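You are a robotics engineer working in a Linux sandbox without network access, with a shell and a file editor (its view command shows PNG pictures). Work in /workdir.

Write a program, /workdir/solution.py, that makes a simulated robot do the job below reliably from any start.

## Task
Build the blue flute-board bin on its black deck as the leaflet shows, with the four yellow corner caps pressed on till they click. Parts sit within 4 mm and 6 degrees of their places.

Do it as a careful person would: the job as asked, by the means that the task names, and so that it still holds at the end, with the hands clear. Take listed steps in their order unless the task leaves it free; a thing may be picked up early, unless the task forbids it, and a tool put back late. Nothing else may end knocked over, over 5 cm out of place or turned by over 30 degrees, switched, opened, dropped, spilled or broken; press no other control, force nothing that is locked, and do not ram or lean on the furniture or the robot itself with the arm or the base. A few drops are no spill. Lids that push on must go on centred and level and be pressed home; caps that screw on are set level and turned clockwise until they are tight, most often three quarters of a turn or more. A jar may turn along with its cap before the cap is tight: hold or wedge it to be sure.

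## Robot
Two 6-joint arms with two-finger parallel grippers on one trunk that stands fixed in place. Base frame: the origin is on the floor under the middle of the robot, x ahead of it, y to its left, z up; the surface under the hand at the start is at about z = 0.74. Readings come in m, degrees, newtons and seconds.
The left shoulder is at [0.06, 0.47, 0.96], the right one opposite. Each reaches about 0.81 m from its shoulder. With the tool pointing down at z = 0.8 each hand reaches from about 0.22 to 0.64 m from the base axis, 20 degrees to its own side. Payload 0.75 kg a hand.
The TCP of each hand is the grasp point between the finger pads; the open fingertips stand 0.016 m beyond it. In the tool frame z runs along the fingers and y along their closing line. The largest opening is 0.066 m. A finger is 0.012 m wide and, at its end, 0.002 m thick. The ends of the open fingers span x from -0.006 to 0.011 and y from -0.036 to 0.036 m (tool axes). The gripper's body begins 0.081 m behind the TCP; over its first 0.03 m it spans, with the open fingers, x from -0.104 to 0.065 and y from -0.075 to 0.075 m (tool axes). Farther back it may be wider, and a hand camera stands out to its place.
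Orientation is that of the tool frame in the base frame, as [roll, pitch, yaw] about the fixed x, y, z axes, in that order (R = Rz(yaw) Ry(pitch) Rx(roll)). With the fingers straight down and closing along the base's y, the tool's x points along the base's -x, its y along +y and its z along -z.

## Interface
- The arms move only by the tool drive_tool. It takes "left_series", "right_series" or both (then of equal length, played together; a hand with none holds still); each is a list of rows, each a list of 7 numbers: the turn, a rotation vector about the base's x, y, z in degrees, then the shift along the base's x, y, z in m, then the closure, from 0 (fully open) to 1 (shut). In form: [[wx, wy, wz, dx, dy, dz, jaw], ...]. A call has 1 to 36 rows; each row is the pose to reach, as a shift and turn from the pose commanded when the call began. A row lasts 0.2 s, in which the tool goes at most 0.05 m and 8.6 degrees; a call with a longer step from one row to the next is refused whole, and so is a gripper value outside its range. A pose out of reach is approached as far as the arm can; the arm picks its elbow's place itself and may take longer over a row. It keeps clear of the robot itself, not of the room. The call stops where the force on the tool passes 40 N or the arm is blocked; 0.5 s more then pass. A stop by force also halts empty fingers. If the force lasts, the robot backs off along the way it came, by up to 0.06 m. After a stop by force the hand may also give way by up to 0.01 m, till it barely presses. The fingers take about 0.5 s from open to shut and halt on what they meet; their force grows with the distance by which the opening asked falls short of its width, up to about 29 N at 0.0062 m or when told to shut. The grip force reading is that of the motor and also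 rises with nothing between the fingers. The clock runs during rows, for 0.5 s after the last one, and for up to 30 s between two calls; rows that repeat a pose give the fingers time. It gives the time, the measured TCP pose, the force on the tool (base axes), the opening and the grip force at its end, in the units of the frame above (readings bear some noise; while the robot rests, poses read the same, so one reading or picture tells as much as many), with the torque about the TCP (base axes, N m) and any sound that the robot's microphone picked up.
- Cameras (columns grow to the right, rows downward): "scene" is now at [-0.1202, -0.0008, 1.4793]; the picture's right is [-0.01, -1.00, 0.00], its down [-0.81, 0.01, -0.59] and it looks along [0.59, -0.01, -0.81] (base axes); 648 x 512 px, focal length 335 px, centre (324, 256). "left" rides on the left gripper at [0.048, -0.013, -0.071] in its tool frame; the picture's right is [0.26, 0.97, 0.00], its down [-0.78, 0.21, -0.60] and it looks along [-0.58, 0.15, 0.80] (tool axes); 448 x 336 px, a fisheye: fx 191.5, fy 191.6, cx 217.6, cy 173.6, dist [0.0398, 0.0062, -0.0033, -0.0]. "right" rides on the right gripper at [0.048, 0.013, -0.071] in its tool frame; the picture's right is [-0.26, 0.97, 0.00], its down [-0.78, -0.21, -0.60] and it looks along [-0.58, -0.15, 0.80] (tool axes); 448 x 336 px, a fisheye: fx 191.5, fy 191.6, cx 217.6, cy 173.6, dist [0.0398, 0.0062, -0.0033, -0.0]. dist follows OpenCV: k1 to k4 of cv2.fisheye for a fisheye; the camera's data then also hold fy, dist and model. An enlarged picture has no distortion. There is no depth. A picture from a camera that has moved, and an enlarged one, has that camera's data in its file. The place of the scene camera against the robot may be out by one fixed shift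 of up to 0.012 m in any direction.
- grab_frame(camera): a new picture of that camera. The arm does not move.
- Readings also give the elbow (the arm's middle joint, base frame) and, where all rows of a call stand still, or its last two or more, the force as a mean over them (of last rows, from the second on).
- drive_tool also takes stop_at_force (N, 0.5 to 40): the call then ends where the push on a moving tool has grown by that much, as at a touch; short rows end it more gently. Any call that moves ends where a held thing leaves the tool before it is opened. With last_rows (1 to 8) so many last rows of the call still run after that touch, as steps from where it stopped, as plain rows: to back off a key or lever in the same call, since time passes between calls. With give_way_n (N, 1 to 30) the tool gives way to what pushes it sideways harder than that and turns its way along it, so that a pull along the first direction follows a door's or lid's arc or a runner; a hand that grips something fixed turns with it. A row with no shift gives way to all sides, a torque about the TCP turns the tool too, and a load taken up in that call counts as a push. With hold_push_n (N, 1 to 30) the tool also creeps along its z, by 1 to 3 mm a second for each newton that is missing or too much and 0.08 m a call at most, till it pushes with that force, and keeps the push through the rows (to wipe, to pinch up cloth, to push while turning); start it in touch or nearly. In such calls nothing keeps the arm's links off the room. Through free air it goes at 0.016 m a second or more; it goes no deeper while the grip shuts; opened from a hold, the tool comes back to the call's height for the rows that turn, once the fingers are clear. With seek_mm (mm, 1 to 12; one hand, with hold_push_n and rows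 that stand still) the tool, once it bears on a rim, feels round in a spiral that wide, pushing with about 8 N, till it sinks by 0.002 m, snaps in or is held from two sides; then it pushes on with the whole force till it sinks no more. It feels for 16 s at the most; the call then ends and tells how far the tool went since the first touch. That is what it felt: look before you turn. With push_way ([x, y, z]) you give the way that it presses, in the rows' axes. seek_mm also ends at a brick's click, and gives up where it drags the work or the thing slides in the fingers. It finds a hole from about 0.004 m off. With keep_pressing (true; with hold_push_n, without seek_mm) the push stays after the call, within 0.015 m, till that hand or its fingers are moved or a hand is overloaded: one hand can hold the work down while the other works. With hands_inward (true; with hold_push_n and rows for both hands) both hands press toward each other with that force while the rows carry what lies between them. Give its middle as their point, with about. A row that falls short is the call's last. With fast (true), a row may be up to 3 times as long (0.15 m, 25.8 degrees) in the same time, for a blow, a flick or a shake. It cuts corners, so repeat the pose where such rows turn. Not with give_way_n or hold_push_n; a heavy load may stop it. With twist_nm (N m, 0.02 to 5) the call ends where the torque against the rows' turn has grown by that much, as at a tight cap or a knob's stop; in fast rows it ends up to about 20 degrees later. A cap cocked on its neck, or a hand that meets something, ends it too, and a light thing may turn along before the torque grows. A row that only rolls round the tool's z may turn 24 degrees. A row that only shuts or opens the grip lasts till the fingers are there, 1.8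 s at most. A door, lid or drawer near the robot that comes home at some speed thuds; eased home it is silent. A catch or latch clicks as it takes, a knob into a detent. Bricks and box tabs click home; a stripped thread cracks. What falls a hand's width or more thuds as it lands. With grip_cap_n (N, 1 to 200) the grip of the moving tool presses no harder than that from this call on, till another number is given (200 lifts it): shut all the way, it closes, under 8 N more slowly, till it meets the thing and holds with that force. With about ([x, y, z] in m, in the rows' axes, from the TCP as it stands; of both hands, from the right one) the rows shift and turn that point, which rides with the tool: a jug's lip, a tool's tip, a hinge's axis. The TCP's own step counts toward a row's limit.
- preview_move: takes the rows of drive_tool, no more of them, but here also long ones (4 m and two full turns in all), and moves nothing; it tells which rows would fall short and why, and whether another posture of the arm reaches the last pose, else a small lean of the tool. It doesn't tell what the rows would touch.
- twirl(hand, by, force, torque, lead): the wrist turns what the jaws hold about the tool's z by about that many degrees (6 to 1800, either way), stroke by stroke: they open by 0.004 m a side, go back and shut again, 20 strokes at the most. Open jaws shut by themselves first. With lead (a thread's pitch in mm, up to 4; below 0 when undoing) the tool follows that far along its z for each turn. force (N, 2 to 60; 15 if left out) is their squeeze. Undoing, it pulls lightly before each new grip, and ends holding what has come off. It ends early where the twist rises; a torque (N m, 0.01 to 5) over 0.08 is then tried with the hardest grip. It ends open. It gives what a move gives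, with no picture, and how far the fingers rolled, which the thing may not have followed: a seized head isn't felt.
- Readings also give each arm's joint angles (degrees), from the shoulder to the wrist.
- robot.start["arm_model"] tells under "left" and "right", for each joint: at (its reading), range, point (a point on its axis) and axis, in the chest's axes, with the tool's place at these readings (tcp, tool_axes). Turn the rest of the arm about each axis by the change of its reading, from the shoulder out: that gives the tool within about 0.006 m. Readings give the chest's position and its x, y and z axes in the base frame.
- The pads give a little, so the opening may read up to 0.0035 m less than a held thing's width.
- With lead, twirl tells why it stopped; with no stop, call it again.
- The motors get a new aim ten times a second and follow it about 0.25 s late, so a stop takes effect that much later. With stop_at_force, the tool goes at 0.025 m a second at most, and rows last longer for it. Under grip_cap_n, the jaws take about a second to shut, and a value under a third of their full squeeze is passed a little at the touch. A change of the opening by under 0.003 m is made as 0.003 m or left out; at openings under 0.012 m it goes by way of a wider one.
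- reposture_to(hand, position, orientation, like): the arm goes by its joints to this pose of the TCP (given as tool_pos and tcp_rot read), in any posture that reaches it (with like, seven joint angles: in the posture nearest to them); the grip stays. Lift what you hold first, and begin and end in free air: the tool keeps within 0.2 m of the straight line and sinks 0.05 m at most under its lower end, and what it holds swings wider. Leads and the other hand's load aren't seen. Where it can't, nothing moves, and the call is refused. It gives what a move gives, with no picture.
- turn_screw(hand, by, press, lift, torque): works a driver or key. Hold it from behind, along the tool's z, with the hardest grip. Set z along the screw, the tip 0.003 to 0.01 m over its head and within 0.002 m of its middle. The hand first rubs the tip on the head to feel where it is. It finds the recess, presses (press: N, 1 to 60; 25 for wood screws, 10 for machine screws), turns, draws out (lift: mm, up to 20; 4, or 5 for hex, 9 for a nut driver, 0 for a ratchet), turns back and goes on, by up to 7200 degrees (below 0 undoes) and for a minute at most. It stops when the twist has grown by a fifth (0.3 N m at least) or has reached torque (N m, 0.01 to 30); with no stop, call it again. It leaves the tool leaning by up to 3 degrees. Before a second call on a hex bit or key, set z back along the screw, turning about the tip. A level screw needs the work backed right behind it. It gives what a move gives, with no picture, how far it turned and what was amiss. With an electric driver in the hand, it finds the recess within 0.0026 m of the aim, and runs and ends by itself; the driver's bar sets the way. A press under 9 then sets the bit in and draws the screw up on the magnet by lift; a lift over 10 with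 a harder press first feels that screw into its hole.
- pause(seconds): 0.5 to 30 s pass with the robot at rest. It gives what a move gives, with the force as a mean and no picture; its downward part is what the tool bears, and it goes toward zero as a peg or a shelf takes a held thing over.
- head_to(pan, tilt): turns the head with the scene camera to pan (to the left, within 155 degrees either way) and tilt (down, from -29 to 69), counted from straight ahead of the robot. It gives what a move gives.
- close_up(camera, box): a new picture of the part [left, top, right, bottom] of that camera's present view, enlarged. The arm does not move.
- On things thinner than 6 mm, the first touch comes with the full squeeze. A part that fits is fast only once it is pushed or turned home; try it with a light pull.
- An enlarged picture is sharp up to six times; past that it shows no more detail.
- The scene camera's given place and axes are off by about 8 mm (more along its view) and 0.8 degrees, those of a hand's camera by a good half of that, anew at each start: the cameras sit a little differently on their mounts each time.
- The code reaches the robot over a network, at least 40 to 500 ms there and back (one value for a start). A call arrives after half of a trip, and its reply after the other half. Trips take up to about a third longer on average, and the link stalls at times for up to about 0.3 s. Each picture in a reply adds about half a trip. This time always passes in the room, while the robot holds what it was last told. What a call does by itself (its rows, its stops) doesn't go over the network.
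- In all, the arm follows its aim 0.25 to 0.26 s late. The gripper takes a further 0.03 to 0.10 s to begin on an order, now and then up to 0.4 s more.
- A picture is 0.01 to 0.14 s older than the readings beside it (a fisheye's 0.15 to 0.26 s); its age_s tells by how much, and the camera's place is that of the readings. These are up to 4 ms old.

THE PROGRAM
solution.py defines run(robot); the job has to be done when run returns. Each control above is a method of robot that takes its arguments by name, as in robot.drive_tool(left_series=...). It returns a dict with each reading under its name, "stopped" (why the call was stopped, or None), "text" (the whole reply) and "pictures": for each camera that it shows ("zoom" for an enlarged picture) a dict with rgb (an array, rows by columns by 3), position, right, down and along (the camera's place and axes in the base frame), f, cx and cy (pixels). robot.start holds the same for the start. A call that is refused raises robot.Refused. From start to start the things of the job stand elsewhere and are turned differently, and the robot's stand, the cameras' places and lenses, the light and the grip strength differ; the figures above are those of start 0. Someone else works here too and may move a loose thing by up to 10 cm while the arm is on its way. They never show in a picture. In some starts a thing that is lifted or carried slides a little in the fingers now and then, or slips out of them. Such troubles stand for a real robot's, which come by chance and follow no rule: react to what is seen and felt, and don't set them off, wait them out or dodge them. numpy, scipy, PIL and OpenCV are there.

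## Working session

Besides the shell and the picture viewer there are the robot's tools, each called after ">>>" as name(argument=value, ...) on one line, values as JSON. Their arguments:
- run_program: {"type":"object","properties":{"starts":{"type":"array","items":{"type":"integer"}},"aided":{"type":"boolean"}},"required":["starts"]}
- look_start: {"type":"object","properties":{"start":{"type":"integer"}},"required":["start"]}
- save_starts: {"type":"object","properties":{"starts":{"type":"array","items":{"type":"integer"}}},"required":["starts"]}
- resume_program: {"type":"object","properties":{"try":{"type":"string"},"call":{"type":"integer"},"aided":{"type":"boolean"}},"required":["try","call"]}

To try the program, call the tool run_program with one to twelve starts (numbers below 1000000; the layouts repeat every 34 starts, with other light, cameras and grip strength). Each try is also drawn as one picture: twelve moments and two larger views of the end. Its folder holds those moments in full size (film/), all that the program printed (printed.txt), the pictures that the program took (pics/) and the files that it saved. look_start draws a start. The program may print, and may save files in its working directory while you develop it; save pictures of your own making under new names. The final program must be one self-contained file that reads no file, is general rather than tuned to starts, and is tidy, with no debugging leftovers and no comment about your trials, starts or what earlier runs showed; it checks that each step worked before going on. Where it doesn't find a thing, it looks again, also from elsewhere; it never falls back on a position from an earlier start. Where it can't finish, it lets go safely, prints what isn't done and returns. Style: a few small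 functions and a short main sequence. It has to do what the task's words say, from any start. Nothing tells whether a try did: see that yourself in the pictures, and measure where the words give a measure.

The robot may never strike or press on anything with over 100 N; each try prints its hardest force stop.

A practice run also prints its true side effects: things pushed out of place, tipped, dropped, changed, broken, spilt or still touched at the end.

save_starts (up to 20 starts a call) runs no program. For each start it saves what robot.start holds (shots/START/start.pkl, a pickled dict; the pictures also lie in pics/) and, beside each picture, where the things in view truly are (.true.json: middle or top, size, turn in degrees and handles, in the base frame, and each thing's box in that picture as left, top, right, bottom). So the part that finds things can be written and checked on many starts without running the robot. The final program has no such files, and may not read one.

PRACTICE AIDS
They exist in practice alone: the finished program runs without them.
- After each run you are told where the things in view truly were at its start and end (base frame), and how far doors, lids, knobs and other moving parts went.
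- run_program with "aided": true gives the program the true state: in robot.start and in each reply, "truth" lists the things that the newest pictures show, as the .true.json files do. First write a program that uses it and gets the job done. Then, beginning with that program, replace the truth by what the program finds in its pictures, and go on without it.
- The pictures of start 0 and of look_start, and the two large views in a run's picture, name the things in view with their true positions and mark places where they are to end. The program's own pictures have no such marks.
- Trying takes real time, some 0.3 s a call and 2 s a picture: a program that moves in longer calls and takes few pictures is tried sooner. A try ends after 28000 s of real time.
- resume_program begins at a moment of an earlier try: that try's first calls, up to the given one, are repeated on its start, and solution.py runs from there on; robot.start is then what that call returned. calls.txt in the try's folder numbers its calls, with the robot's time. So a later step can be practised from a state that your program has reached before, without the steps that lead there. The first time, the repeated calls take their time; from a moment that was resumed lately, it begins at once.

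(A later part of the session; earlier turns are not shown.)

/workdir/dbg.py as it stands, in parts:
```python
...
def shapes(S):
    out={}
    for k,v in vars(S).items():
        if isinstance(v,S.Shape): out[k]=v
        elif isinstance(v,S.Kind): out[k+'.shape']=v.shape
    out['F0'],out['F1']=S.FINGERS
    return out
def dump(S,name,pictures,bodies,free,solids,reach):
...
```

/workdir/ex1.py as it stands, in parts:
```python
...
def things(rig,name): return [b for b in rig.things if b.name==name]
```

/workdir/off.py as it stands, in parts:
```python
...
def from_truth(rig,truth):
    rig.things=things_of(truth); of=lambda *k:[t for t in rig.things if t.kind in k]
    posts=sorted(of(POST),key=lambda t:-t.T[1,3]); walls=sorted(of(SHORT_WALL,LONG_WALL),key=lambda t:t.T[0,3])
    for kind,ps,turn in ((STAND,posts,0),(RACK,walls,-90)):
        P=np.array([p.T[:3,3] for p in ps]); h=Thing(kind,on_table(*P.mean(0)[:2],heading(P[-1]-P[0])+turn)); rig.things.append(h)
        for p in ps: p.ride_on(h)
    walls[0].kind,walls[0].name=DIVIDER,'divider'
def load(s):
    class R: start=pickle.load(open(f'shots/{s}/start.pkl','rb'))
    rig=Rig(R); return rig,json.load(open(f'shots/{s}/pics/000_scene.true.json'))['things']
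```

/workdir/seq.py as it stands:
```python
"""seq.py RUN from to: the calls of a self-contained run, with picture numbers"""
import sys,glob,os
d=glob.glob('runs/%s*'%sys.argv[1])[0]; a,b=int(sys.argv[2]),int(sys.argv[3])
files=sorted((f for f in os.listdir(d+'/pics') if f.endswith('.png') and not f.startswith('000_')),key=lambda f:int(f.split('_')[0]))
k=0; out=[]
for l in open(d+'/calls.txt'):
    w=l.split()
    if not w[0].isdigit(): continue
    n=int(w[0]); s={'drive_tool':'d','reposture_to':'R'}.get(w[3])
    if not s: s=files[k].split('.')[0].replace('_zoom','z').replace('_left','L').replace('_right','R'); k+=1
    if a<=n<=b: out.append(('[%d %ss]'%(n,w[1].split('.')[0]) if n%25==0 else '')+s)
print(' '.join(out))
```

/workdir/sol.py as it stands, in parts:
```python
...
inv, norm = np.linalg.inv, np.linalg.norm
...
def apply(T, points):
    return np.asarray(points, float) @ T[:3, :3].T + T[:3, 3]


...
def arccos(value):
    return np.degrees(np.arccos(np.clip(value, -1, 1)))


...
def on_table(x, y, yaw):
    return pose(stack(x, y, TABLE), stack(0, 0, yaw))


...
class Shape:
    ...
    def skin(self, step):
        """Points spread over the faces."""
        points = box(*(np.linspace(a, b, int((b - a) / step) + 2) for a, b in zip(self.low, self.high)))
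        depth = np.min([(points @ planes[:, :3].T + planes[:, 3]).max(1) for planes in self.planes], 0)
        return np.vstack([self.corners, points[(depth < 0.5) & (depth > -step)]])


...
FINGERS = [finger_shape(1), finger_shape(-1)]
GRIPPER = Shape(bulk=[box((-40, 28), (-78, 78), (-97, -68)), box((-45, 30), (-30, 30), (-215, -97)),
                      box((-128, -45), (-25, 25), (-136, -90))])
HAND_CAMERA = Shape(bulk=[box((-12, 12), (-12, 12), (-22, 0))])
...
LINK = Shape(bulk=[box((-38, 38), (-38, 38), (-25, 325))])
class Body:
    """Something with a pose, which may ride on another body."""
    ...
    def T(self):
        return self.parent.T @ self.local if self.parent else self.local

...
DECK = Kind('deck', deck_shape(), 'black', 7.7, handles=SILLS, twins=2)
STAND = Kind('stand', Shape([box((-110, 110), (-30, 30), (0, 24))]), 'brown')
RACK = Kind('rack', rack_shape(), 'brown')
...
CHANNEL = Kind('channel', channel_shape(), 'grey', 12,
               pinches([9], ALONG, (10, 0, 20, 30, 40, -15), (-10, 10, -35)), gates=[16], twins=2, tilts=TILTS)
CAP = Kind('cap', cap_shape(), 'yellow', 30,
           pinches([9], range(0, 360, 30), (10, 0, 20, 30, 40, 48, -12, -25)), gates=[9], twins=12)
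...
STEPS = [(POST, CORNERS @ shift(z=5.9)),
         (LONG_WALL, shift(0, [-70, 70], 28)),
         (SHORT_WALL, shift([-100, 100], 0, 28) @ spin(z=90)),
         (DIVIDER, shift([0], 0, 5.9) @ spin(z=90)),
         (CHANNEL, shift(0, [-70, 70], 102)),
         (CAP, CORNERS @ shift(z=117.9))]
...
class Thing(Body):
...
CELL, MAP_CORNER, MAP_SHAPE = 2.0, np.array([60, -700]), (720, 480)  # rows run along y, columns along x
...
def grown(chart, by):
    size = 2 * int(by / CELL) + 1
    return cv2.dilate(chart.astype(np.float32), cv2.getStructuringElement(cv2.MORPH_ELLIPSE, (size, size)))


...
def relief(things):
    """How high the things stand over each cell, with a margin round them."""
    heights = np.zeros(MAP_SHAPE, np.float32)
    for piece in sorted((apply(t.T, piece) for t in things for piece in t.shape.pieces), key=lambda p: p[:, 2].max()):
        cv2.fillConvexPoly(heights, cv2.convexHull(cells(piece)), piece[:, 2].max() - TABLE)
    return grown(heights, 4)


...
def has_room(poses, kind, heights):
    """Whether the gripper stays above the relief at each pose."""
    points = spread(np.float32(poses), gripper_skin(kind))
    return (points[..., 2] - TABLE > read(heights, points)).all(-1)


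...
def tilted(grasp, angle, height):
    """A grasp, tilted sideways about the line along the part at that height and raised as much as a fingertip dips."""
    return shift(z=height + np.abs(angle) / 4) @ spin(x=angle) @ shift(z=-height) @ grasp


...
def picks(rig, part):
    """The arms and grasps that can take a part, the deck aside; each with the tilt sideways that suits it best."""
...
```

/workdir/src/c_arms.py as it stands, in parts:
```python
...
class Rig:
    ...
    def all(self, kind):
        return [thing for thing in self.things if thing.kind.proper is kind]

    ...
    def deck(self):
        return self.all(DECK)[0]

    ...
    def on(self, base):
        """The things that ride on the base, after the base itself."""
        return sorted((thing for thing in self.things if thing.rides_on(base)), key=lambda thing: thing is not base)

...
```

```bash
cd /workdir; python seq.py 061_start33 430 760; cat mont.py
```

```text
471L 472z 473z d d 476L 477z 478z d d d 483z 484z 485z d d d 489L 490L 491z [450 481s]492z d 494L 495z 496z d 498L 499z 500z d d d 504L 505z 506z d d d 511L 512L 513z 514z d d 517L [475 503s]518z 519z d 521L 522z 523z d d d 527L 528z 529z d d 532L 533z 534z d d d 539z 540z 541z d d [500 534s]d 545L 546L 547z 548z d 550L 551z 552z d 554L 555z 556z d d d 560L 561z 562z d d d 567L 568L 569z [525 554s]570z d d 573L 574z 575z d d 578L 579z 580z d d 583L 584z 585z d 587L 588z 589z d d d 593L 594z [550 577s]595z d d 598L 599z 601z d d d 605z 606z 607z d d d 611L 612L 613z 614z d 616L 617z 618z d 620L [575 603s]621z 622z d d d 626L 627z 628z d d d 633L 634L 635z 636z d d 639L 640z 641z d d 644L 645z 646z [600 628s]d 648L 649z 650z d d 653L 654z 655z d d 658L 659z 660z d 662L 663z 664z d d d 668L 669z 670z d [625 650s]d 674L 675z 676z d d d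 680z 681z 682z d d d 686L 687L 688z 689z d 691L 692z 693z d 695L 696z 697z [650 677s]d d d d 702L 703z 704z d d d 709L 710z 711L 712z 713z d d 717L 718z 719z d d 722L 723z 724z [675 733s]d 726L 727z 728z d d d 732L 733z 734z d d 737L 738z 739z d d d 743z 744z 745z d d d 750L [700 763s]751L 752z 753z d d d d 758L 759z 760z d 762L 763z 764z d d d d 769L 770z 771z d d d 775L [725 788s]776L 777z 778z d d 781L 782z 783z d d 786L 787z 788z d 791L 792z 793z d d 796L 797z 798z d d 801L [750 816s]802z 803z d d 806z 807z 808z d d d 812L
import sys
from PIL import Image
def mont(files,out,cols=2,scale=1.0):
    ims=[Image.open(f).convert('RGB') if isinstance(f,str) else Image.fromarray(f) for f in files]
    w=max(i.width for i in ims);h=max(i.height for i in ims)
    w=int(w*scale);h=int(h*scale)
    rows=(len(ims)+cols-1)//cols
    M=Image.new('RGB',(w*cols,h*rows))
    for k,i in enumerate(ims):
        M.paste(i.resize((int(i.width*scale),int(i.height*scale)),Image.LANCZOS),((k%cols)*w,(k//cols)*h))
    M.save(out)
if __name__=='__main__':
    mont(sys.argv[4:],sys.argv[1],int(sys.argv[2]),float(sys.argv[3]))
```

```bash
cd /workdir; P=runs/061_start33/pics; f(){ for n in "$@"; do ls $P/${n}_*.png; done; }; python mont.py v/m.png 4 0.55 $(f 540 562 570 575 580 585 589 595 601 606 636 641 655 664 670 681)
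```

```text
(no output)
```

View /workdir/v/m.png

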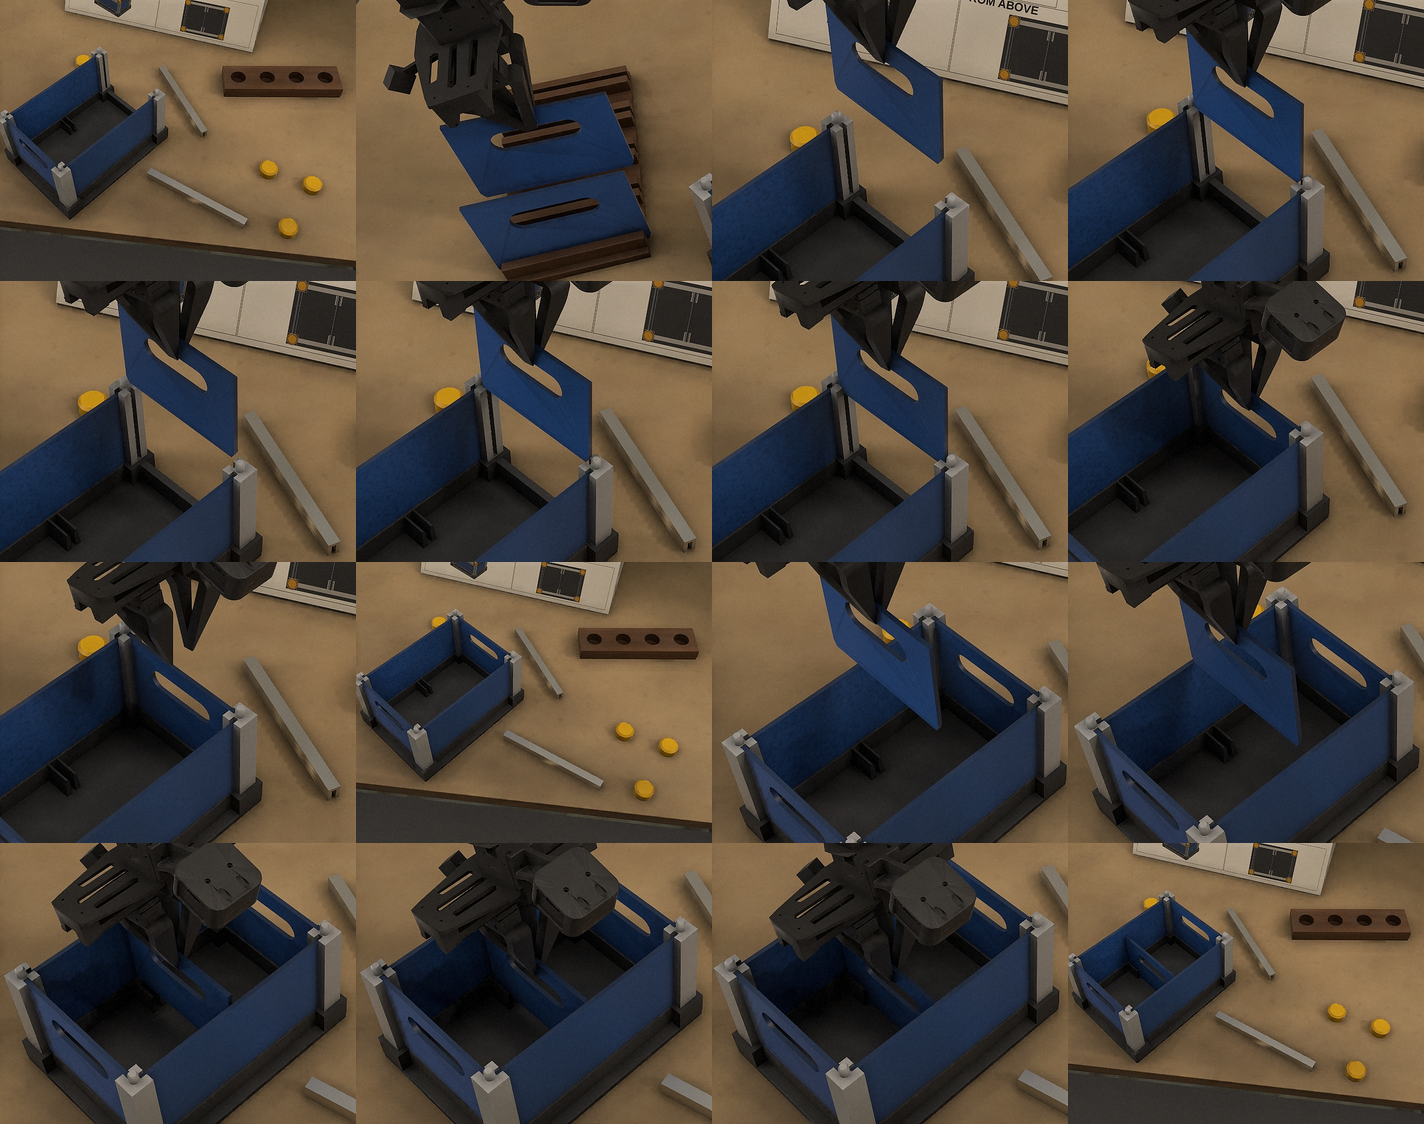

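```bash
cd /workdir; python seq.py 061_start33 755 1148; P=runs/061_start33/pics; f(){ for n in "$@"; do ls $P/${n}_*.png; done; }; python mont.py v/m.png 4 0.55 $(f 689 697 704 713 719 728 734 739 744 753 764 778 788 798 803 807)
```

```text
807z 808z d d d 812L 813L 814z 815z d 817L 818z 819z d 821L 822z 823z d d d [775 843s]827L 828z 829z d d d 833L 834z 836L 837z 838z d d 841L 842z 843z d 845L 846z 847z d d d d d [800 896s]d d d d 858L 859z 860z d d d d d d d d 869L 870z 871z d d 874z 875z 876z d d [825 931s]d 880L 881L 882z 883z d 885L 886z 887z d 889L 890z 891z d d d d d d 899L 900z 901z d d d [850 951s]905L 906z 907L 908z 909z d d 912L 913z 914z d 916L 917z 918z d d d d d d d d 928L 929z 930z [875 1003s]d d 933z 934z 935z d d d 939L 940L 941z 942z d d 945L 946z 947z d d 950L 951z 952z d d d [900 1028s]d d d d 960z 961z 962z d d d 967L 968L 969z 970z d 972L 973z 974z d 976L 977z 978z d d d [925 1059s]d 983L 984z 985z d d d 989L 990L 991z 992z d d 995L 996z 997z d 999L 1000z 1001z d d d d d [950 1084s]d 1008L 1009z 1010z d d 1013z 1014z 1015z d d d 1019L 1020z 1021L 1023z 1024z d 1026L 1027z 1028z d 1030L 1031z 1032z [975 1136s]d d d d d d d 1040z 1041z 1042z d d d 1046L 1047z 1048L 1049z 1050z d d 1054L 1055z 1056z d 1058L [1000 1192s]1059z 1060z d d d d d d d 1068z 1069z 1070z d d d 1074L 1075L 1076z 1077z d d 1080L 1081z 1082z d [1025 1223s]1084L 1085z 1086z d d d d d d d d d d 1097z 1098z 1099z d d d 1103L 1104z 1105L 1107z 1108z d [1050 1280s]d 1111L 1112z 1113z d d 1116L 1117z 1118z d d d d d d d d d d 1129z 1130z 1131z d d d [1075 1311s]1135L 1136L 1137z 1138z d 1140L 1141z 1142z d 1144L 1145z 1146z d d d d d d d 1154z 1155z 1156z d d d [1100 1341s]1160L 1161L 1162z 1163z d d d d 1169L 1170z 1171z d 1173L 1174z 1175z d d d d d d d 1183z 1184z 1185z [1125 1367s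]d d d 1189L 1190z 1191L 1192z 1193z d 1195L 1196z 1197z d 1199L 1200z 1201z d d d d d d d d
```

View /workdir/v/m.png

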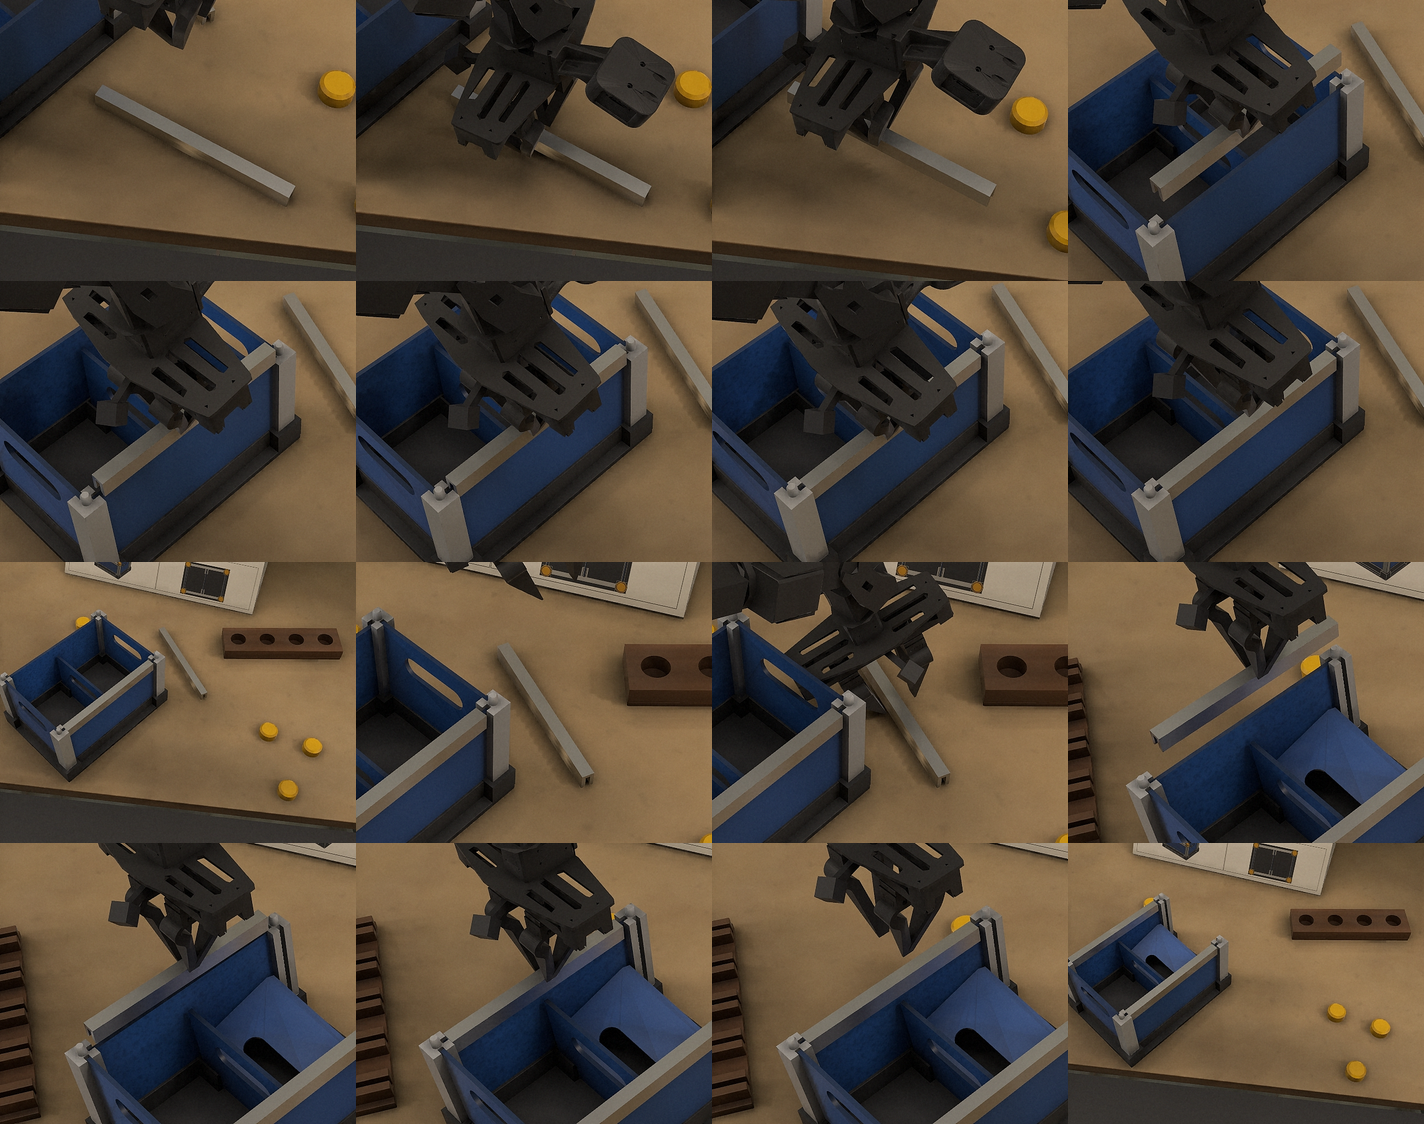

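```bash
cd /workdir; P=runs/061_start33/pics; f(){ for n in "$@"; do ls $P/${n}_*.png; done; }; python mont.py v/m.png 3 0.75 $(f 753 760 764 771 758 762 769 770 775)
```

```text
(no output)
```

View /workdir/v/m.png

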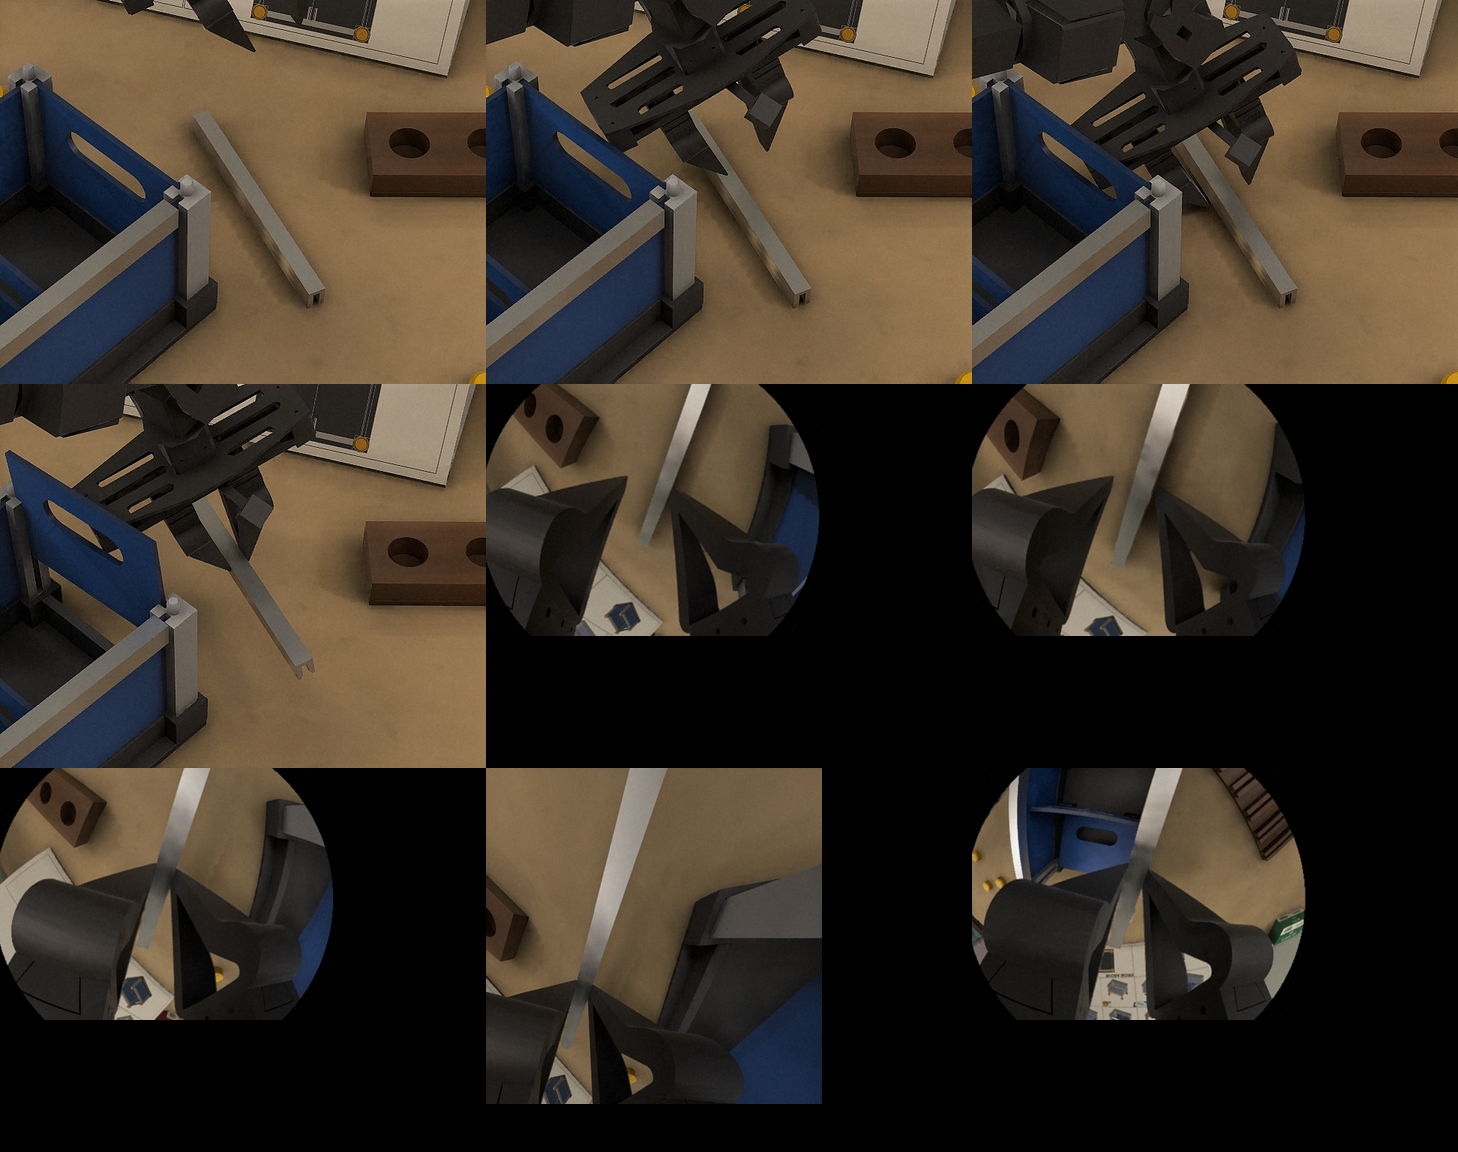

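```bash
cd /workdir; cat runs/061_start33/pics/762_left.json; echo; cat runs/061_start33/pics/769_left.json; echo; sed -n 1,60p dbg.py; cat bench.py | head -60; cat v/bench_runs.txt | head -5
```

```text
{"position": [0.4759, 0.0175, 0.8349], "right": [-0.7071, 0.6381, -0.305], "down": [0.4366, 0.733, 0.5216], "along": [0.5564, 0.2357, -0.7969], "f": 191.5, "cx": 217.6, "cy": 173.6, "fy": 191.6, "dist": [0.0398, 0.0062, -0.0033, -0.0], "model": "fisheye", "age_s": 0.186}
{"position": [0.4683, 0.0297, 0.8829], "right": [-0.7096, 0.6438, -0.2863], "down": [0.4418, 0.7232, 0.5309], "along": [0.5488, 0.2502, -0.7976], "f": 191.5, "cx": 217.6, "cy": 173.6, "fy": 191.6, "dist": [0.0398, 0.0062, -0.0033, -0.0], "model": "fisheye", "age_s": 0.21}
"""development helpers: logging, overlays, recording of fits, truth"""
import os,sys,time,pickle,io,numpy as np,cv2
np.set_printoptions(linewidth=200,suppress=True,precision=2)
LOG=[None]; N=[0]; P=[0]; CALLS=[0]; T0=time.time()
def log(*a):
    if LOG[0] is None: LOG[0]=open('log.txt','a',buffering=1)
    print('[%d %ds]'%(CALLS[0],time.time()-T0),*a,file=LOG[0])
def overlay(S,pic,bodies,solids,scale=1.5):
    im=cv2.resize(pic.rgb,None,fx=scale,fy=scale,interpolation=cv2.INTER_CUBIC); im=(255*(im/255.)**0.75).astype(np.uint8)
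    e=S.Edges(pic,bodies,solids,False)
    if len(e.owner):
        f,s=e.contrasts(0); ok=((abs(f)<.8)&(s>.15)).any(1)
        for p,o in zip(e.pixels,ok): cv2.circle(im,tuple(((p+.5)*scale*16-8).astype(int)),13,(0,255,0) if o else (255,0,0),-1,cv2.LINE_AA,4)
    return im
def row(ims):
    H=max(i.shape[0] for i in ims); return np.hstack([np.pad(i,((0,H-i.shape[0]),(0,0),(0,0))) for i in ims])
def shapes(S):
    out={}
    for k,v in vars(S).items():
        if isinstance(v,S.Shape): out[k]=v
        elif isinstance(v,S.Kind): out[k+'.shape']=v.shape
    out['F0'],out['F1']=S.FINGERS
    return out
def dump(S,name,pictures,bodies,free,solids,reach):
    names={id(v):k for k,v in shapes(S).items()}; order=[]
    def ix(b):
        if b is None: return None
        if not any(b is o for o in order): ix(b.parent); order.append(b)
        return [b is o for o in order].index(True)
    rec=dict(pictures=[(ix(p.camera),p.info) for p in pictures],bodies=[ix(b) for b in bodies],free=[(ix(b),d) for b,d in free.items()],solids=[ix(b) for b in solids],reach=reach)
    rec['tree']=[(b.name,names.get(id(b.shape)),b.colour,b.local,ix(b.parent),{k:v for k,v in vars(b).items() if k in ('gains',)}) for b in order]
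    pickle.dump(rec,open(name,'wb'))
def load(S,name):
    rec=pickle.load(open(name,'rb')); sh=shapes(S); B=[]; run=os.path.dirname(os.path.dirname(name))
    for n,s,c,l,p,x in rec['tree']: b=S.Body(n,sh.get(s),c,l,None if p is None else B[p]); vars(b).update(x); B.append(b)
    files=sorted((f for f in os.listdir(run+'/pics') if f.endswith('.png') and not f.startswith('000_')),key=lambda f:int(f.split('_')[0]))
    pics=[S.Picture(B[c],dict(d,rgb=cv2.imread(os.path.join(run,'pics',d['file'] if isinstance(d['file'],str) else files[d['file']]))[...,::-1].copy())) for c,d in rec['pictures']]
    return pics,[B[k] for k in rec['bodies']],{B[k]:d for k,d in rec['free']},[B[k] for k in rec['solids']],rec['reach']
def delta(S,A,B): D=S.inv(A)@B; return np.r_[D[:3,3],S.turn_between(np.eye(4),D)]
def hook(S,robot):
    f0=S.fit; p0=S.Picture.__init__; os.makedirs('ov',exist_ok=True)
    for k,d in robot.start.get('pictures',{}).items(): d['file']='000_%s.png'%k
    def init(self,camera,data): p0(self,camera,data); self.info={k:v for k,v in data.items() if k!='rgb'}
    S.Picture.__init__=init
    def fit(pictures,bodies,free,solids,reach=0):
        name='%03d'%N[0]; N[0]+=1; dump(S,'ov/%s.pkl'%name,pictures,bodies,free,solids,reach)
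        before={b:b.local for b in free}; t=time.time(); r=f0(pictures,bodies,free,solids,reach); t=time.time()-t
        short=lambda b:b.name.split()[-1]
        if not(len(bodies)==1 and list(free)==list(bodies)): log('fit#%s %.1fs'%(name,t),' '.join('%s=%.2f'%(short(b)[:2],S.share(r,b)) for b in r),'|',' '.join('%s[%s]'%(short(b),' '.join('%.1f'%v for v in delta(S,before[b],b.local))) for b in free if abs(delta(S,before[b],b.local)).max()>0.7))
        return r
    S.fit=fit
    class R:
        start=robot.start; Refused=robot.Refused; truth=None
        def __getattr__(s,k):
            def call(**a):
                CALLS[0]+=1; o=getattr(robot,k)(**a)
                for c,d in (o.get('pictures') or {}).items(): d['file']=P[0]; P[0]+=1
                if o.get('truth'): R.truth=o['truth']
                if k in ('drive_tool','reposture_to'):
                    known=('stops so far','t:','left_','right_','left joints','right joints','chest','head')
"""bench.py: how often recorded close looks come back to the best known answer from a shaken start"""
import os
os.environ['OMP_NUM_THREADS']=os.environ['OPENBLAS_NUM_THREADS']='1'
import dbg,sol as S,numpy as np,pickle,glob,time,sys,cv2
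from multiprocessing import Pool
from collections import defaultdict
cv2.setNumThreads(1)
def cases():
    out=defaultdict(list)
    for run in open('v/bench_runs.txt').read().split():
        for f in sorted(glob.glob(f'runs/{run}/ov/*.pkl')):
            r=pickle.load(open(f,'rb')); T=r['tree']; b=T[r['bodies'][0]]
            if not (run=='028_start0' and int(f[-7:-4])>208) and len(r['pictures'])==3 and T[r['free'][0][0]][0].endswith('hand') and r['free'][0][1][0]==3:
                held=b[4] is not None and T[b[4]][0]=='grip'
                out[b[0].split()[-1]+('-seat' if held and len(r['bodies'])>1 else '-held' if held else '-pick')].append(f)
    return [(k,f) for k,v in sorted(out.items()) for f in v[::max(1,len(v)//8)][:8]]
def measure(bodies,free):
    hand=list(free)[0]; b=bodies[0]; base=bodies[1] if len(bodies)>1 and b.parent is not None and b.parent.name=='grip' else hand
    return S.apply(S.inv(base.T)@b.T,b.shape.corners[::3])
def one(c):
    kind,f=c; pics,bodies,free,solids,reach=dbg.load(S,f); rf='v/ref/'+f.replace('/','_'); ref=pickle.load(open(rf,'rb')) if os.path.exists(rf) else (-1,None,None)
    hand,grip=list(free)[:2]; free[grip]=S.HELD_DOUBT; rng=np.random.default_rng(1); res=[]; t=time.time()
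    if ref[0]<0: S.fit(pics,bodies,free,solids,6); ref=(0,measure(bodies,free),[b.local for b in free])
    base=ref[2]
    for k in range(6):
        for b,l in zip(free,base): b.local=l
        a=[0,.5,1,1,1.5,1.5][k]; hand.local=hand.local@S.pose(a*rng.normal(0,2,3),a*rng.normal(0,.6,3)); grip.local=grip.local@S.pose(a*rng.normal(0,2.5,3)*[1,0,1],a*rng.normal(0,2.5,3)*[0,1,0])
        if k>=4 and bodies[0].parent is grip: grip.local=base[1]@bodies[0].local@S.shift([5,-5][k-4]*(bodies[0].name not in ('cap','post')))@S.inv(bodies[0].local)
        m=S.fit(pics,bodies,free,solids,int(os.environ.get('REACH',0))); score=sum(v[0] for v in m.values())-0.5*sum(v[1] for v in m.values()); res.append(measure(bodies,free))
        if score>ref[0]+8 or ref[0]==0: ref=(max(score,1),res[-1],[b.local for b in free])
    pickle.dump(ref,open(rf,'wb'))
    return kind,[abs(r-ref[1]).max() for r in res],(time.time()-t)/6,f
if __name__=='__main__':
    os.makedirs('v/ref',exist_ok=True); R=Pool(2).map(one,cases(),1); by=defaultdict(list)
    for k,e,t,f in R: by[k]+=e
    print(' '.join('%s %d/%d'%(k,sum(np.array(e)>1.5),len(e)) for k,e in by.items()))
    E=np.array([r[1] for r in R]); print('bad by shake',(E>1.5).sum(0),'median %.2f'%np.median(E),'time %.2f'%np.mean([r[2] for r in R]))
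    if len(sys.argv)>1: [print(k,f,np.round(e,1)) for k,e,t,f in R if sum(np.array(e)>1.5)>=1]
028_start0 028_start1 028_start5
```

>>> save_starts(starts=[33])

```text
shots/33: start.pkl, pics/000_scene.true.json, pics/000_right.true.json, pics/000_left.true.json
```

```bash
cd /workdir; cat off.py; sed -n 60,120p dbg.py; cat ed.py; ls -t t*.py | head -8; ls -d runs/0[45]* runs/060* | wc -l; ls runs/060_start26 | head -30; du -sh runs; df -h /workdir | tail -1
```

```text
"""offline helpers"""
import pickle,json,numpy as np,cv2,time,sol as S
from sol import *
np.set_printoptions(linewidth=200,suppress=True,precision=2)
KINDS={'bin deck':DECK,'grooved':POST,'long bin':LONG_WALL,'short bin':SHORT_WALL,'edge chan':CHANNEL,'corner cap':CAP}
def things_of(truth):
    out=[]
    for t in truth:
        for k,kind in KINDS.items():
            if t['name'].startswith(k): out.append(Thing(kind,pose((t['centre'][0]*1000,t['centre'][1]*1000,t['foot_top_z'][0]*1000),(0,0,t['yaw']))))
    return out
def from_truth(rig,truth):
    rig.things=things_of(truth); of=lambda *k:[t for t in rig.things if t.kind in k]
    posts=sorted(of(POST),key=lambda t:-t.T[1,3]); walls=sorted(of(SHORT_WALL,LONG_WALL),key=lambda t:t.T[0,3])
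    for kind,ps,turn in ((STAND,posts,0),(RACK,walls,-90)):
        P=np.array([p.T[:3,3] for p in ps]); h=Thing(kind,on_table(*P.mean(0)[:2],heading(P[-1]-P[0])+turn)); rig.things.append(h)
        for p in ps: p.ride_on(h)
    walls[0].kind,walls[0].name=DIVIDER,'divider'
def load(s):
    class R: start=pickle.load(open(f'shots/{s}/start.pkl','rb'))
    rig=Rig(R); return rig,json.load(open(f'shots/{s}/pics/000_scene.true.json'))['things']
                    known=('stops so far','t:','left_','right_','left joints','right joints','chest','head')
                    extra=[l[:150] for l in o['text'].split('\n') if not l.startswith(known)]
                    if extra: log('  says',extra)
                return o
            return call
    return R()
def named(S):
    out=shapes(S); out.update({k:v for k,v in vars(S).items() if isinstance(v,S.Kind)}); return out
def keep(S,rig):
    names={id(v):k for k,v in named(S).items()}; names[id(rig.robot)]='robot'
    class Pk(pickle.Pickler):
        def persistent_id(s,o): return names.get(id(o))
    for c in (rig.scene,rig.left.camera,rig.right.camera): c.first.masks={}
    Pk(open('state_%d.pkl'%CALLS[0],'wb')).dump(rig); log('SURVEY')
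def resume(S,robot,run,call):
    import glob
    robot=hook(S,robot); CALLS[0]=call; names=named(S); names['robot']=robot
    class Un(pickle.Unpickler):
        def persistent_load(s,k): return names[k]
    rig=Un(open(glob.glob('/workdir/runs/%s*/state_%d.pkl'%(run,call))[0],'rb')).load()
    if not hasattr(rig,'platform'): rig.platform=S.Body('platform',S.PLATFORM,'black')
    for a in rig.arms: a.learnt=np.zeros((2,6)) if a.learnt.ndim==1 else a.learnt; a.solids=sorted(a.solids,key=lambda b:b.name!='link')
    rig.failed=getattr(rig,'failed',[]); rig.begun=True
    if not hasattr(rig,'ground'): rig.ground=(abs(S.MAP_POINTS[...,0]-350)<200)&(rig.floor.mean(1,keepdims=True)>.1)|rig.floor; rig.platform.local=np.eye(4)
    return robot,rig
def sub(f,a,b,n=1):
    f=f if '.' in f else [p for p in __import__('glob').glob('src/%s_*.py'%f)][0]
    s=open(f).read(); assert a in s,(f,a); open(f,'w').write(s.replace(a,b,n))
def cut(f,a,b,new):
    """replaces from the text a up to (not including) the text b; b None is the end"""
    f=f if '.' in f else [p for p in __import__('glob').glob('src/%s_*.py'%f)][0]
    s=open(f).read(); i=s.index(a); j=len(s) if b is None else s.index(b,i); open(f,'w').write(s[:i]+new+s[j:])
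t43.py
t42.py
t41.py
t40.py
t39.py
t38.py
t37.py
trace_run.py
65
calls.txt
film
film.png
log.txt
ov
pics
printed.txt
solution.py
state_10.pkl
state_1037.pkl
state_142.pkl
state_204.pkl
state_236.pkl
state_301.pkl
state_371.pkl
state_436.pkl
state_501.pkl
state_556.pkl
state_626.pkl
state_655.pkl
state_710.pkl
state_73.pkl
state_775.pkl
state_837.pkl
state_898.pkl
state_927.pkl
state_985.pkl
37G	runs
/dev/vda        252G   39G   43G  48% /
```

```bash
cd /workdir; cat > t44.py <<'E'
from off import *
rig,truth=load(33); from_truth(rig,truth)
import json
d=json.load(open('runs/061_start33/pics/762_left.json'))
cam=np.eye(4); cam[:3,:3]=np.array([d['right'],d['down'],d['along']]).T; cam[:3,3]=1000*np.array(d['position'])
hand=cam@inv(rig.left.camera.local); print('hand reading',hand.round(2))
ch=[t for t in rig.all(CHANNEL) if t.T[0,3]>400][0]
print('in channel axes',(inv(ch.T)@hand).round(2))
rig.things=[t for t in rig.things if t.kind in (DECK,STAND,RACK,CAP) or t is ch]
rig.deck.local=on_table(383,190,-38)
for kind,seats in STEPS[:5]:
    for s in seats[:1] if kind is CHANNEL else seats:
        t=Thing(kind,s,rig.deck); t.seat=s; rig.things.append(t)
rig.floor=np.ones(MAP_SHAPE,bool)
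built=relief(rig.on(rig.deck))
for w in sorted(picks(rig,ch),key=lambda w:w.cost)[:14]:
    T0=ch.T@w.grasp; T1=ch.T@tilted(w.grasp,w.tilt,w.grasp[2,3])
    def room(T): return max([m for m in range(0,40,2) if has_room(T,CHANNEL,grown(built,m))],default=-1)
    print(w.arm.side,'cost %.1f tilt %d'%(w.cost,w.tilt),w.grasp[:3,3].round(),'lean %.0f'%arccos(-w.grasp[2,2]),'room',room(T0),'tilted',room(T1))
E
python t44.py
```

```text
hand reading [[ -0.84  -0.51   0.19 523.94]
 [ -0.54   0.81  -0.25  37.83]
 [ -0.02  -0.31  -0.95 764.47]
 [  0.     0.     0.     1.  ]]
in channel axes [[  1.     0.02  -0.03 -10.15]
 [  0.03  -0.95   0.31   0.47]
 [ -0.02  -0.31  -0.95  24.47]
 [  0.     0.     0.     1.  ]]
right cost 1.7 tilt 0 [13. -0. 20.] lean 30 room -1 tilted -1
right cost 2.2 tilt 0 [38. -0. 20.] lean 30 room -1 tilted -1
right cost 2.2 tilt 0 [36. -0. 20.] lean 20 room -1 tilted -1
right cost 2.5 tilt 0 [15. -0. 20.] lean 40 room -1 tilted -1
right cost 3.0 tilt 0 [-5.  0. 20.] lean 40 room -1 tilted -1
right cost 3.6 tilt 0 [40. -0. 20.] lean 40 room -1 tilted -1
left cost 3.9 tilt 12 [ 9. -0. 20.] lean 10 room -1 tilted -1
left cost 4.5 tilt 12 [34. -0. 20.] lean 10 room -1 tilted -1
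left cost 4.6 tilt 12 [11. -0. 20.] lean 20 room -1 tilted -1
left cost 5.0 tilt 12 [-11.   0.  20.] lean 10 room 4 tilted -1
right cost 5.4 tilt -6 [-7.  0. 20.] lean 30 room -1 tilted -1
left cost 5.4 tilt 12 [36. -0. 20.] lean 20 room -1 tilted -1
left cost 5.4 tilt 12 [-9.  0. 20.] lean 20 room -1 tilted -1
left cost 5.4 tilt 18 [ 8. -0. 19.] lean 0 room 2 tilted -1
```

```bash
cd /workdir; cat > an11.py <<'E'
"""least gaps between the hand's body / camera / forearm / fingers and the things, over logged fits"""
import os
os.environ['OMP_NUM_THREADS']=os.environ['OPENBLAS_NUM_THREADS']='1'
import sys,glob,pickle,numpy as np,sol as S,dbg
from multiprocessing import Pool
sh=dbg.shapes(S)
SK={'GRIPPER':S.GRIPPER.skin(6),'HAND_CAMERA':S.HAND_CAMERA.skin(6),'LINK':S.LINK.skin(14),'F0':S.FINGERS[0].skin(6),'F1':S.FINGERS[1].skin(6)}
for k in ('F0','F1'): SK[k]=SK[k][SK[k][:,2]<-12]
def gap(P,b):
    q=S.apply(S.inv(b.T),P); q=q[((q>b.shape.low-25)&(q<b.shape.high+25)).all(1)]
    return min((q@p[:,:3].T+p[:,3]).max(1).min() for p in b.shape.planes) if len(q) else 99
def one(run):
    out=[]
    for f in sorted(glob.glob(run+'/ov/*.pkl'),key=lambda f:int(os.path.basename(f)[:-4])):
        if os.path.getsize(f)==0: continue
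        r=pickle.load(open(f,'rb'))
        if len(r['pictures'])!=3 or not r['tree'][r['free'][0][0]][0].endswith('hand') or r['reach']>6: continue
        B=[]
        for n,s,c,l,p,x in r['tree']: b=S.Body(n,sh.get(s),c,l,None if p is None else B[p]); b.key=s; B.append(b)
        things=[b for b in B if b.key and (b.key.endswith('.shape') or b.key=='PLATFORM') and not(b.parent and b.parent.name=='grip')]
        best={}
        for b in B:
            if b.key in SK and b.T[2,3]<1300:
                P=S.apply(b.T,SK[b.key]); P=P[P[:,2]<900]
                if not len(P): continue
                for t in things:
                    if b.key=='LINK' and t.key=='PLATFORM': continue
                    g=gap(P,t); k=b.key if b.key[0]!='F' else 'FINGER'
                    if g<best.get(k,(99,))[0]: best[k]=(g,t.name+('@deck' if t.parent and t.parent.name=='deck' else ''))
        tgt=B[r['bodies'][0]]; held=bool(tgt.parent and tgt.parent.name=='grip')
        for k,(g,n) in best.items(): out.append((k,round(g,1),n,tgt.name,held,os.path.basename(run),os.path.basename(f)))
    return out
if __name__=='__main__':
    runs=[r for r in sorted(glob.glob('runs/0*')) if r[5:8]>=sys.argv[1] and os.path.isdir(r+'/ov')]
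    R=sum(Pool(2).map(one,runs,1),[]); pickle.dump(R,open('v/an11.pkl','wb'))
    from collections import defaultdict
    G=defaultdict(dict)
    for k,g,n,t,h,run,f in R:
        d=G[k,n,t,h]; d[run]=min(d.get(run,(99,)),(g,f))
    print(len(runs),'runs')
    for key,d in sorted(G.items()):
        v=sorted((g,run,f) for run,(g,f) in d.items())
        if v[0][0]<9: print(key,len(v),[x[0] for x in v[:6]],v[0][1:])
E
time python an11.py 040
```

```text
54 runs
('FINGER', 'cap@deck', 'deck', False) 12 [np.float64(5.2), np.float64(37.7), np.float64(37.9), np.float64(38.7), np.float64(38.7), np.float64(38.8)] ('050_start46', '551.pkl')
('FINGER', 'long wall@deck', 'channel', True) 49 [np.float64(8.4), np.float64(8.6), np.float64(8.6), np.float64(9.0), np.float64(9.2), np.float64(9.6)] ('050_start73', '387.pkl')
('FINGER', 'long wall@deck', 'divider', True) 2 [np.float64(4.9), np.float64(13.1)] ('052_start49', '400.pkl')
('FINGER', 'platform', 'cap', False) 9 [np.float64(8.9), np.float64(12.3), np.float64(14.3), np.float64(15.0), np.float64(15.9), np.float64(20.9)] ('049_start35', '541.pkl')
('FINGER', 'post', 'post', False) 46 [np.float64(5.8), np.float64(6.4), np.float64(6.4), np.float64(6.4), np.float64(6.5), np.float64(6.6)] ('052_start49', '194.pkl')
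('FINGER', 'short wall', 'long wall', False) 43 [np.float64(7.0), np.float64(7.6), np.float64(8.0), np.float64(9.4), np.float64(9.5), np.float64(9.6)] ('052_start82', '231.pkl')
('FINGER', 'stand', 'cap', False) 22 [np.float64(1.6), np.float64(2.4), np.float64(6.0), np.float64(6.1), np.float64(7.0), np.float64(7.2)] ('040_start52', '557.pkl')
('FINGER', 'stand', 'channel', False) 3 [np.float64(1.8), np.float64(2.6), np.float64(14.5)] ('049_start42', '340.pkl')
('GRIPPER', 'cap@deck', 'cap', False) 13 [np.float64(5.2), np.float64(5.4), np.float64(7.0), np.float64(8.1), np.float64(11.1), np.float64(12.5)] ('040_start37', '538.pkl')
('GRIPPER', 'cap@deck', 'cap', True) 10 [np.float64(8.0), np.float64(11.4), np.float64(11.6), np.float64(13.7), np.float64(16.0), np.float64(23.2)] ('040_start37', '540.pkl')
('GRIPPER', 'channel@deck', 'cap', False) 21 [np.float64(4.4), np.float64(4.4), np.float64(4.5), np.float64(4.7), np.float64(5.1), np.float64(5.8)] ('052_start76', '460.pkl')
('GRIPPER', 'channel@deck', 'channel', True) 1 [np.float64(4.7)] ('060_start24', '413.pkl')
('GRIPPER', 'long wall', 'deck', False) 10 [np.float64(6.2), np.float64(6.3), np.float64(7.0), np.float64(7.1), np.float64(7.7), np.float64(8.6)] ('059_start25', '061.pkl')
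('GRIPPER', 'platform', 'cap', False) 17 [np.float64(3.4), np.float64(4.4), np.float64(5.4), np.float64(6.9), np.float64(8.4), np.float64(9.1)] ('040_start37', '474.pkl')
('GRIPPER', 'platform', 'channel', False) 22 [np.float64(4.4), np.float64(4.5), np.float64(4.7), np.float64(5.0), np.float64(5.9), np.float64(6.2)] ('053_start70', '427.pkl')
('GRIPPER', 'post@deck', 'cap', False) 28 [np.float64(-0.8), np.float64(0.5), np.float64(1.9), np.float64(2.1), np.float64(3.4), np.float64(3.8)] ('055_start21', '545.pkl')
('GRIPPER', 'post@deck', 'channel', False) 12 [np.float64(2.0), np.float64(9.0), np.float64(9.4), np.float64(10.6), np.float64(12.1), np.float64(12.6)] ('060_start24', '412.pkl')
('GRIPPER', 'post@deck', 'deck', False) 5 [np.float64(7.0), np.float64(7.6), np.float64(7.7), np.float64(8.2), np.float64(8.9)] ('059_start25', '163.pkl')
('GRIPPER', 'short wall@deck', 'cap', False) 12 [np.float64(5.8), np.float64(6.2), np.float64(7.2), np.float64(8.0), np.float64(8.4), np.float64(9.8)] ('053_start69', '527.pkl')
('HAND_CAMERA', 'cap@deck', 'deck', False) 4 [np.float64(8.9), np.float64(17.1), np.float64(23.1), np.float64(24.9)] ('050_start46', '551.pkl')
('HAND_CAMERA', 'divider', 'deck', False) 2 [np.float64(8.9), np.float64(10.8)] ('049_start36', '102.pkl')
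('HAND_CAMERA', 'long wall', 'long wall', False) 7 [np.float64(5.0), np.float64(9.9), np.float64(10.8), np.float64(20.2), np.float64(20.8), np.float64(22.7)] ('053_start69', '219.pkl')
('HAND_CAMERA', 'long wall@deck', 'divider', True) 8 [np.float64(6.5), np.float64(15.3), np.float64(20.6), np.float64(21.2), np.float64(22.3), np.float64(24.0)] ('050_start46', '344.pkl')
('HAND_CAMERA', 'platform', 'cap', False) 6 [np.float64(0.1), np.float64(11.1), np.float64(12.8), np.float64(18.8), np.float64(21.9), np.float64(24.9)] ('040_start37', '474.pkl')
('HAND_CAMERA', 'platform', 'channel', False) 8 [np.float64(-0.8), np.float64(-0.6), np.float64(7.5), np.float64(9.9), np.float64(13.9), np.float64(15.3)] ('044_start6', '138.pkl')
('HAND_CAMERA', 'post', 'post', False) 7 [np.float64(4.1), np.float64(8.6), np.float64(18.6), np.float64(19.1), np.float64(19.4), np.float64(20.5)] ('049_start42', '015.pkl')
('HAND_CAMERA', 'post', 'post', True) 1 [np.float64(-2.0)] ('050_start43', '092.pkl')
('HAND_CAMERA', 'post@deck', 'cap', False) 7 [np.float64(0.3), np.float64(11.7), np.float64(14.5), np.float64(15.9), np.float64(16.7), np.float64(20.7)] ('055_start20', '492.pkl')
('HAND_CAMERA', 'post@deck', 'channel', True) 16 [np.float64(5.0), np.float64(8.3), np.float64(8.4), np.float64(8.9), np.float64(13.4), np.float64(15.4)] ('049_start42', '377.pkl')
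('HAND_CAMERA', 'post@deck', 'long wall', True) 18 [np.float64(2.8), np.float64(7.1), np.float64(8.3), np.float64(8.7), np.float64(18.5), np.float64(18.6)] ('053_start71', '228.pkl')
('HAND_CAMERA', 'post@deck', 'short wall', True) 10 [np.float64(1.6), np.float64(16.6), np.float64(16.8), np.float64(18.0), np.float64(20.8), np.float64(22.8)] ('053_start86', '356.pkl')
('HAND_CAMERA', 'stand', 'cap', False) 13 [np.float64(4.1), np.float64(4.3), np.float64(7.2), np.float64(8.4), np.float64(9.2), np.float64(9.6)] ('053_start86', '785.pkl')
real	0m21.178s
user	0m16.934s
sys	0m2.477s
```

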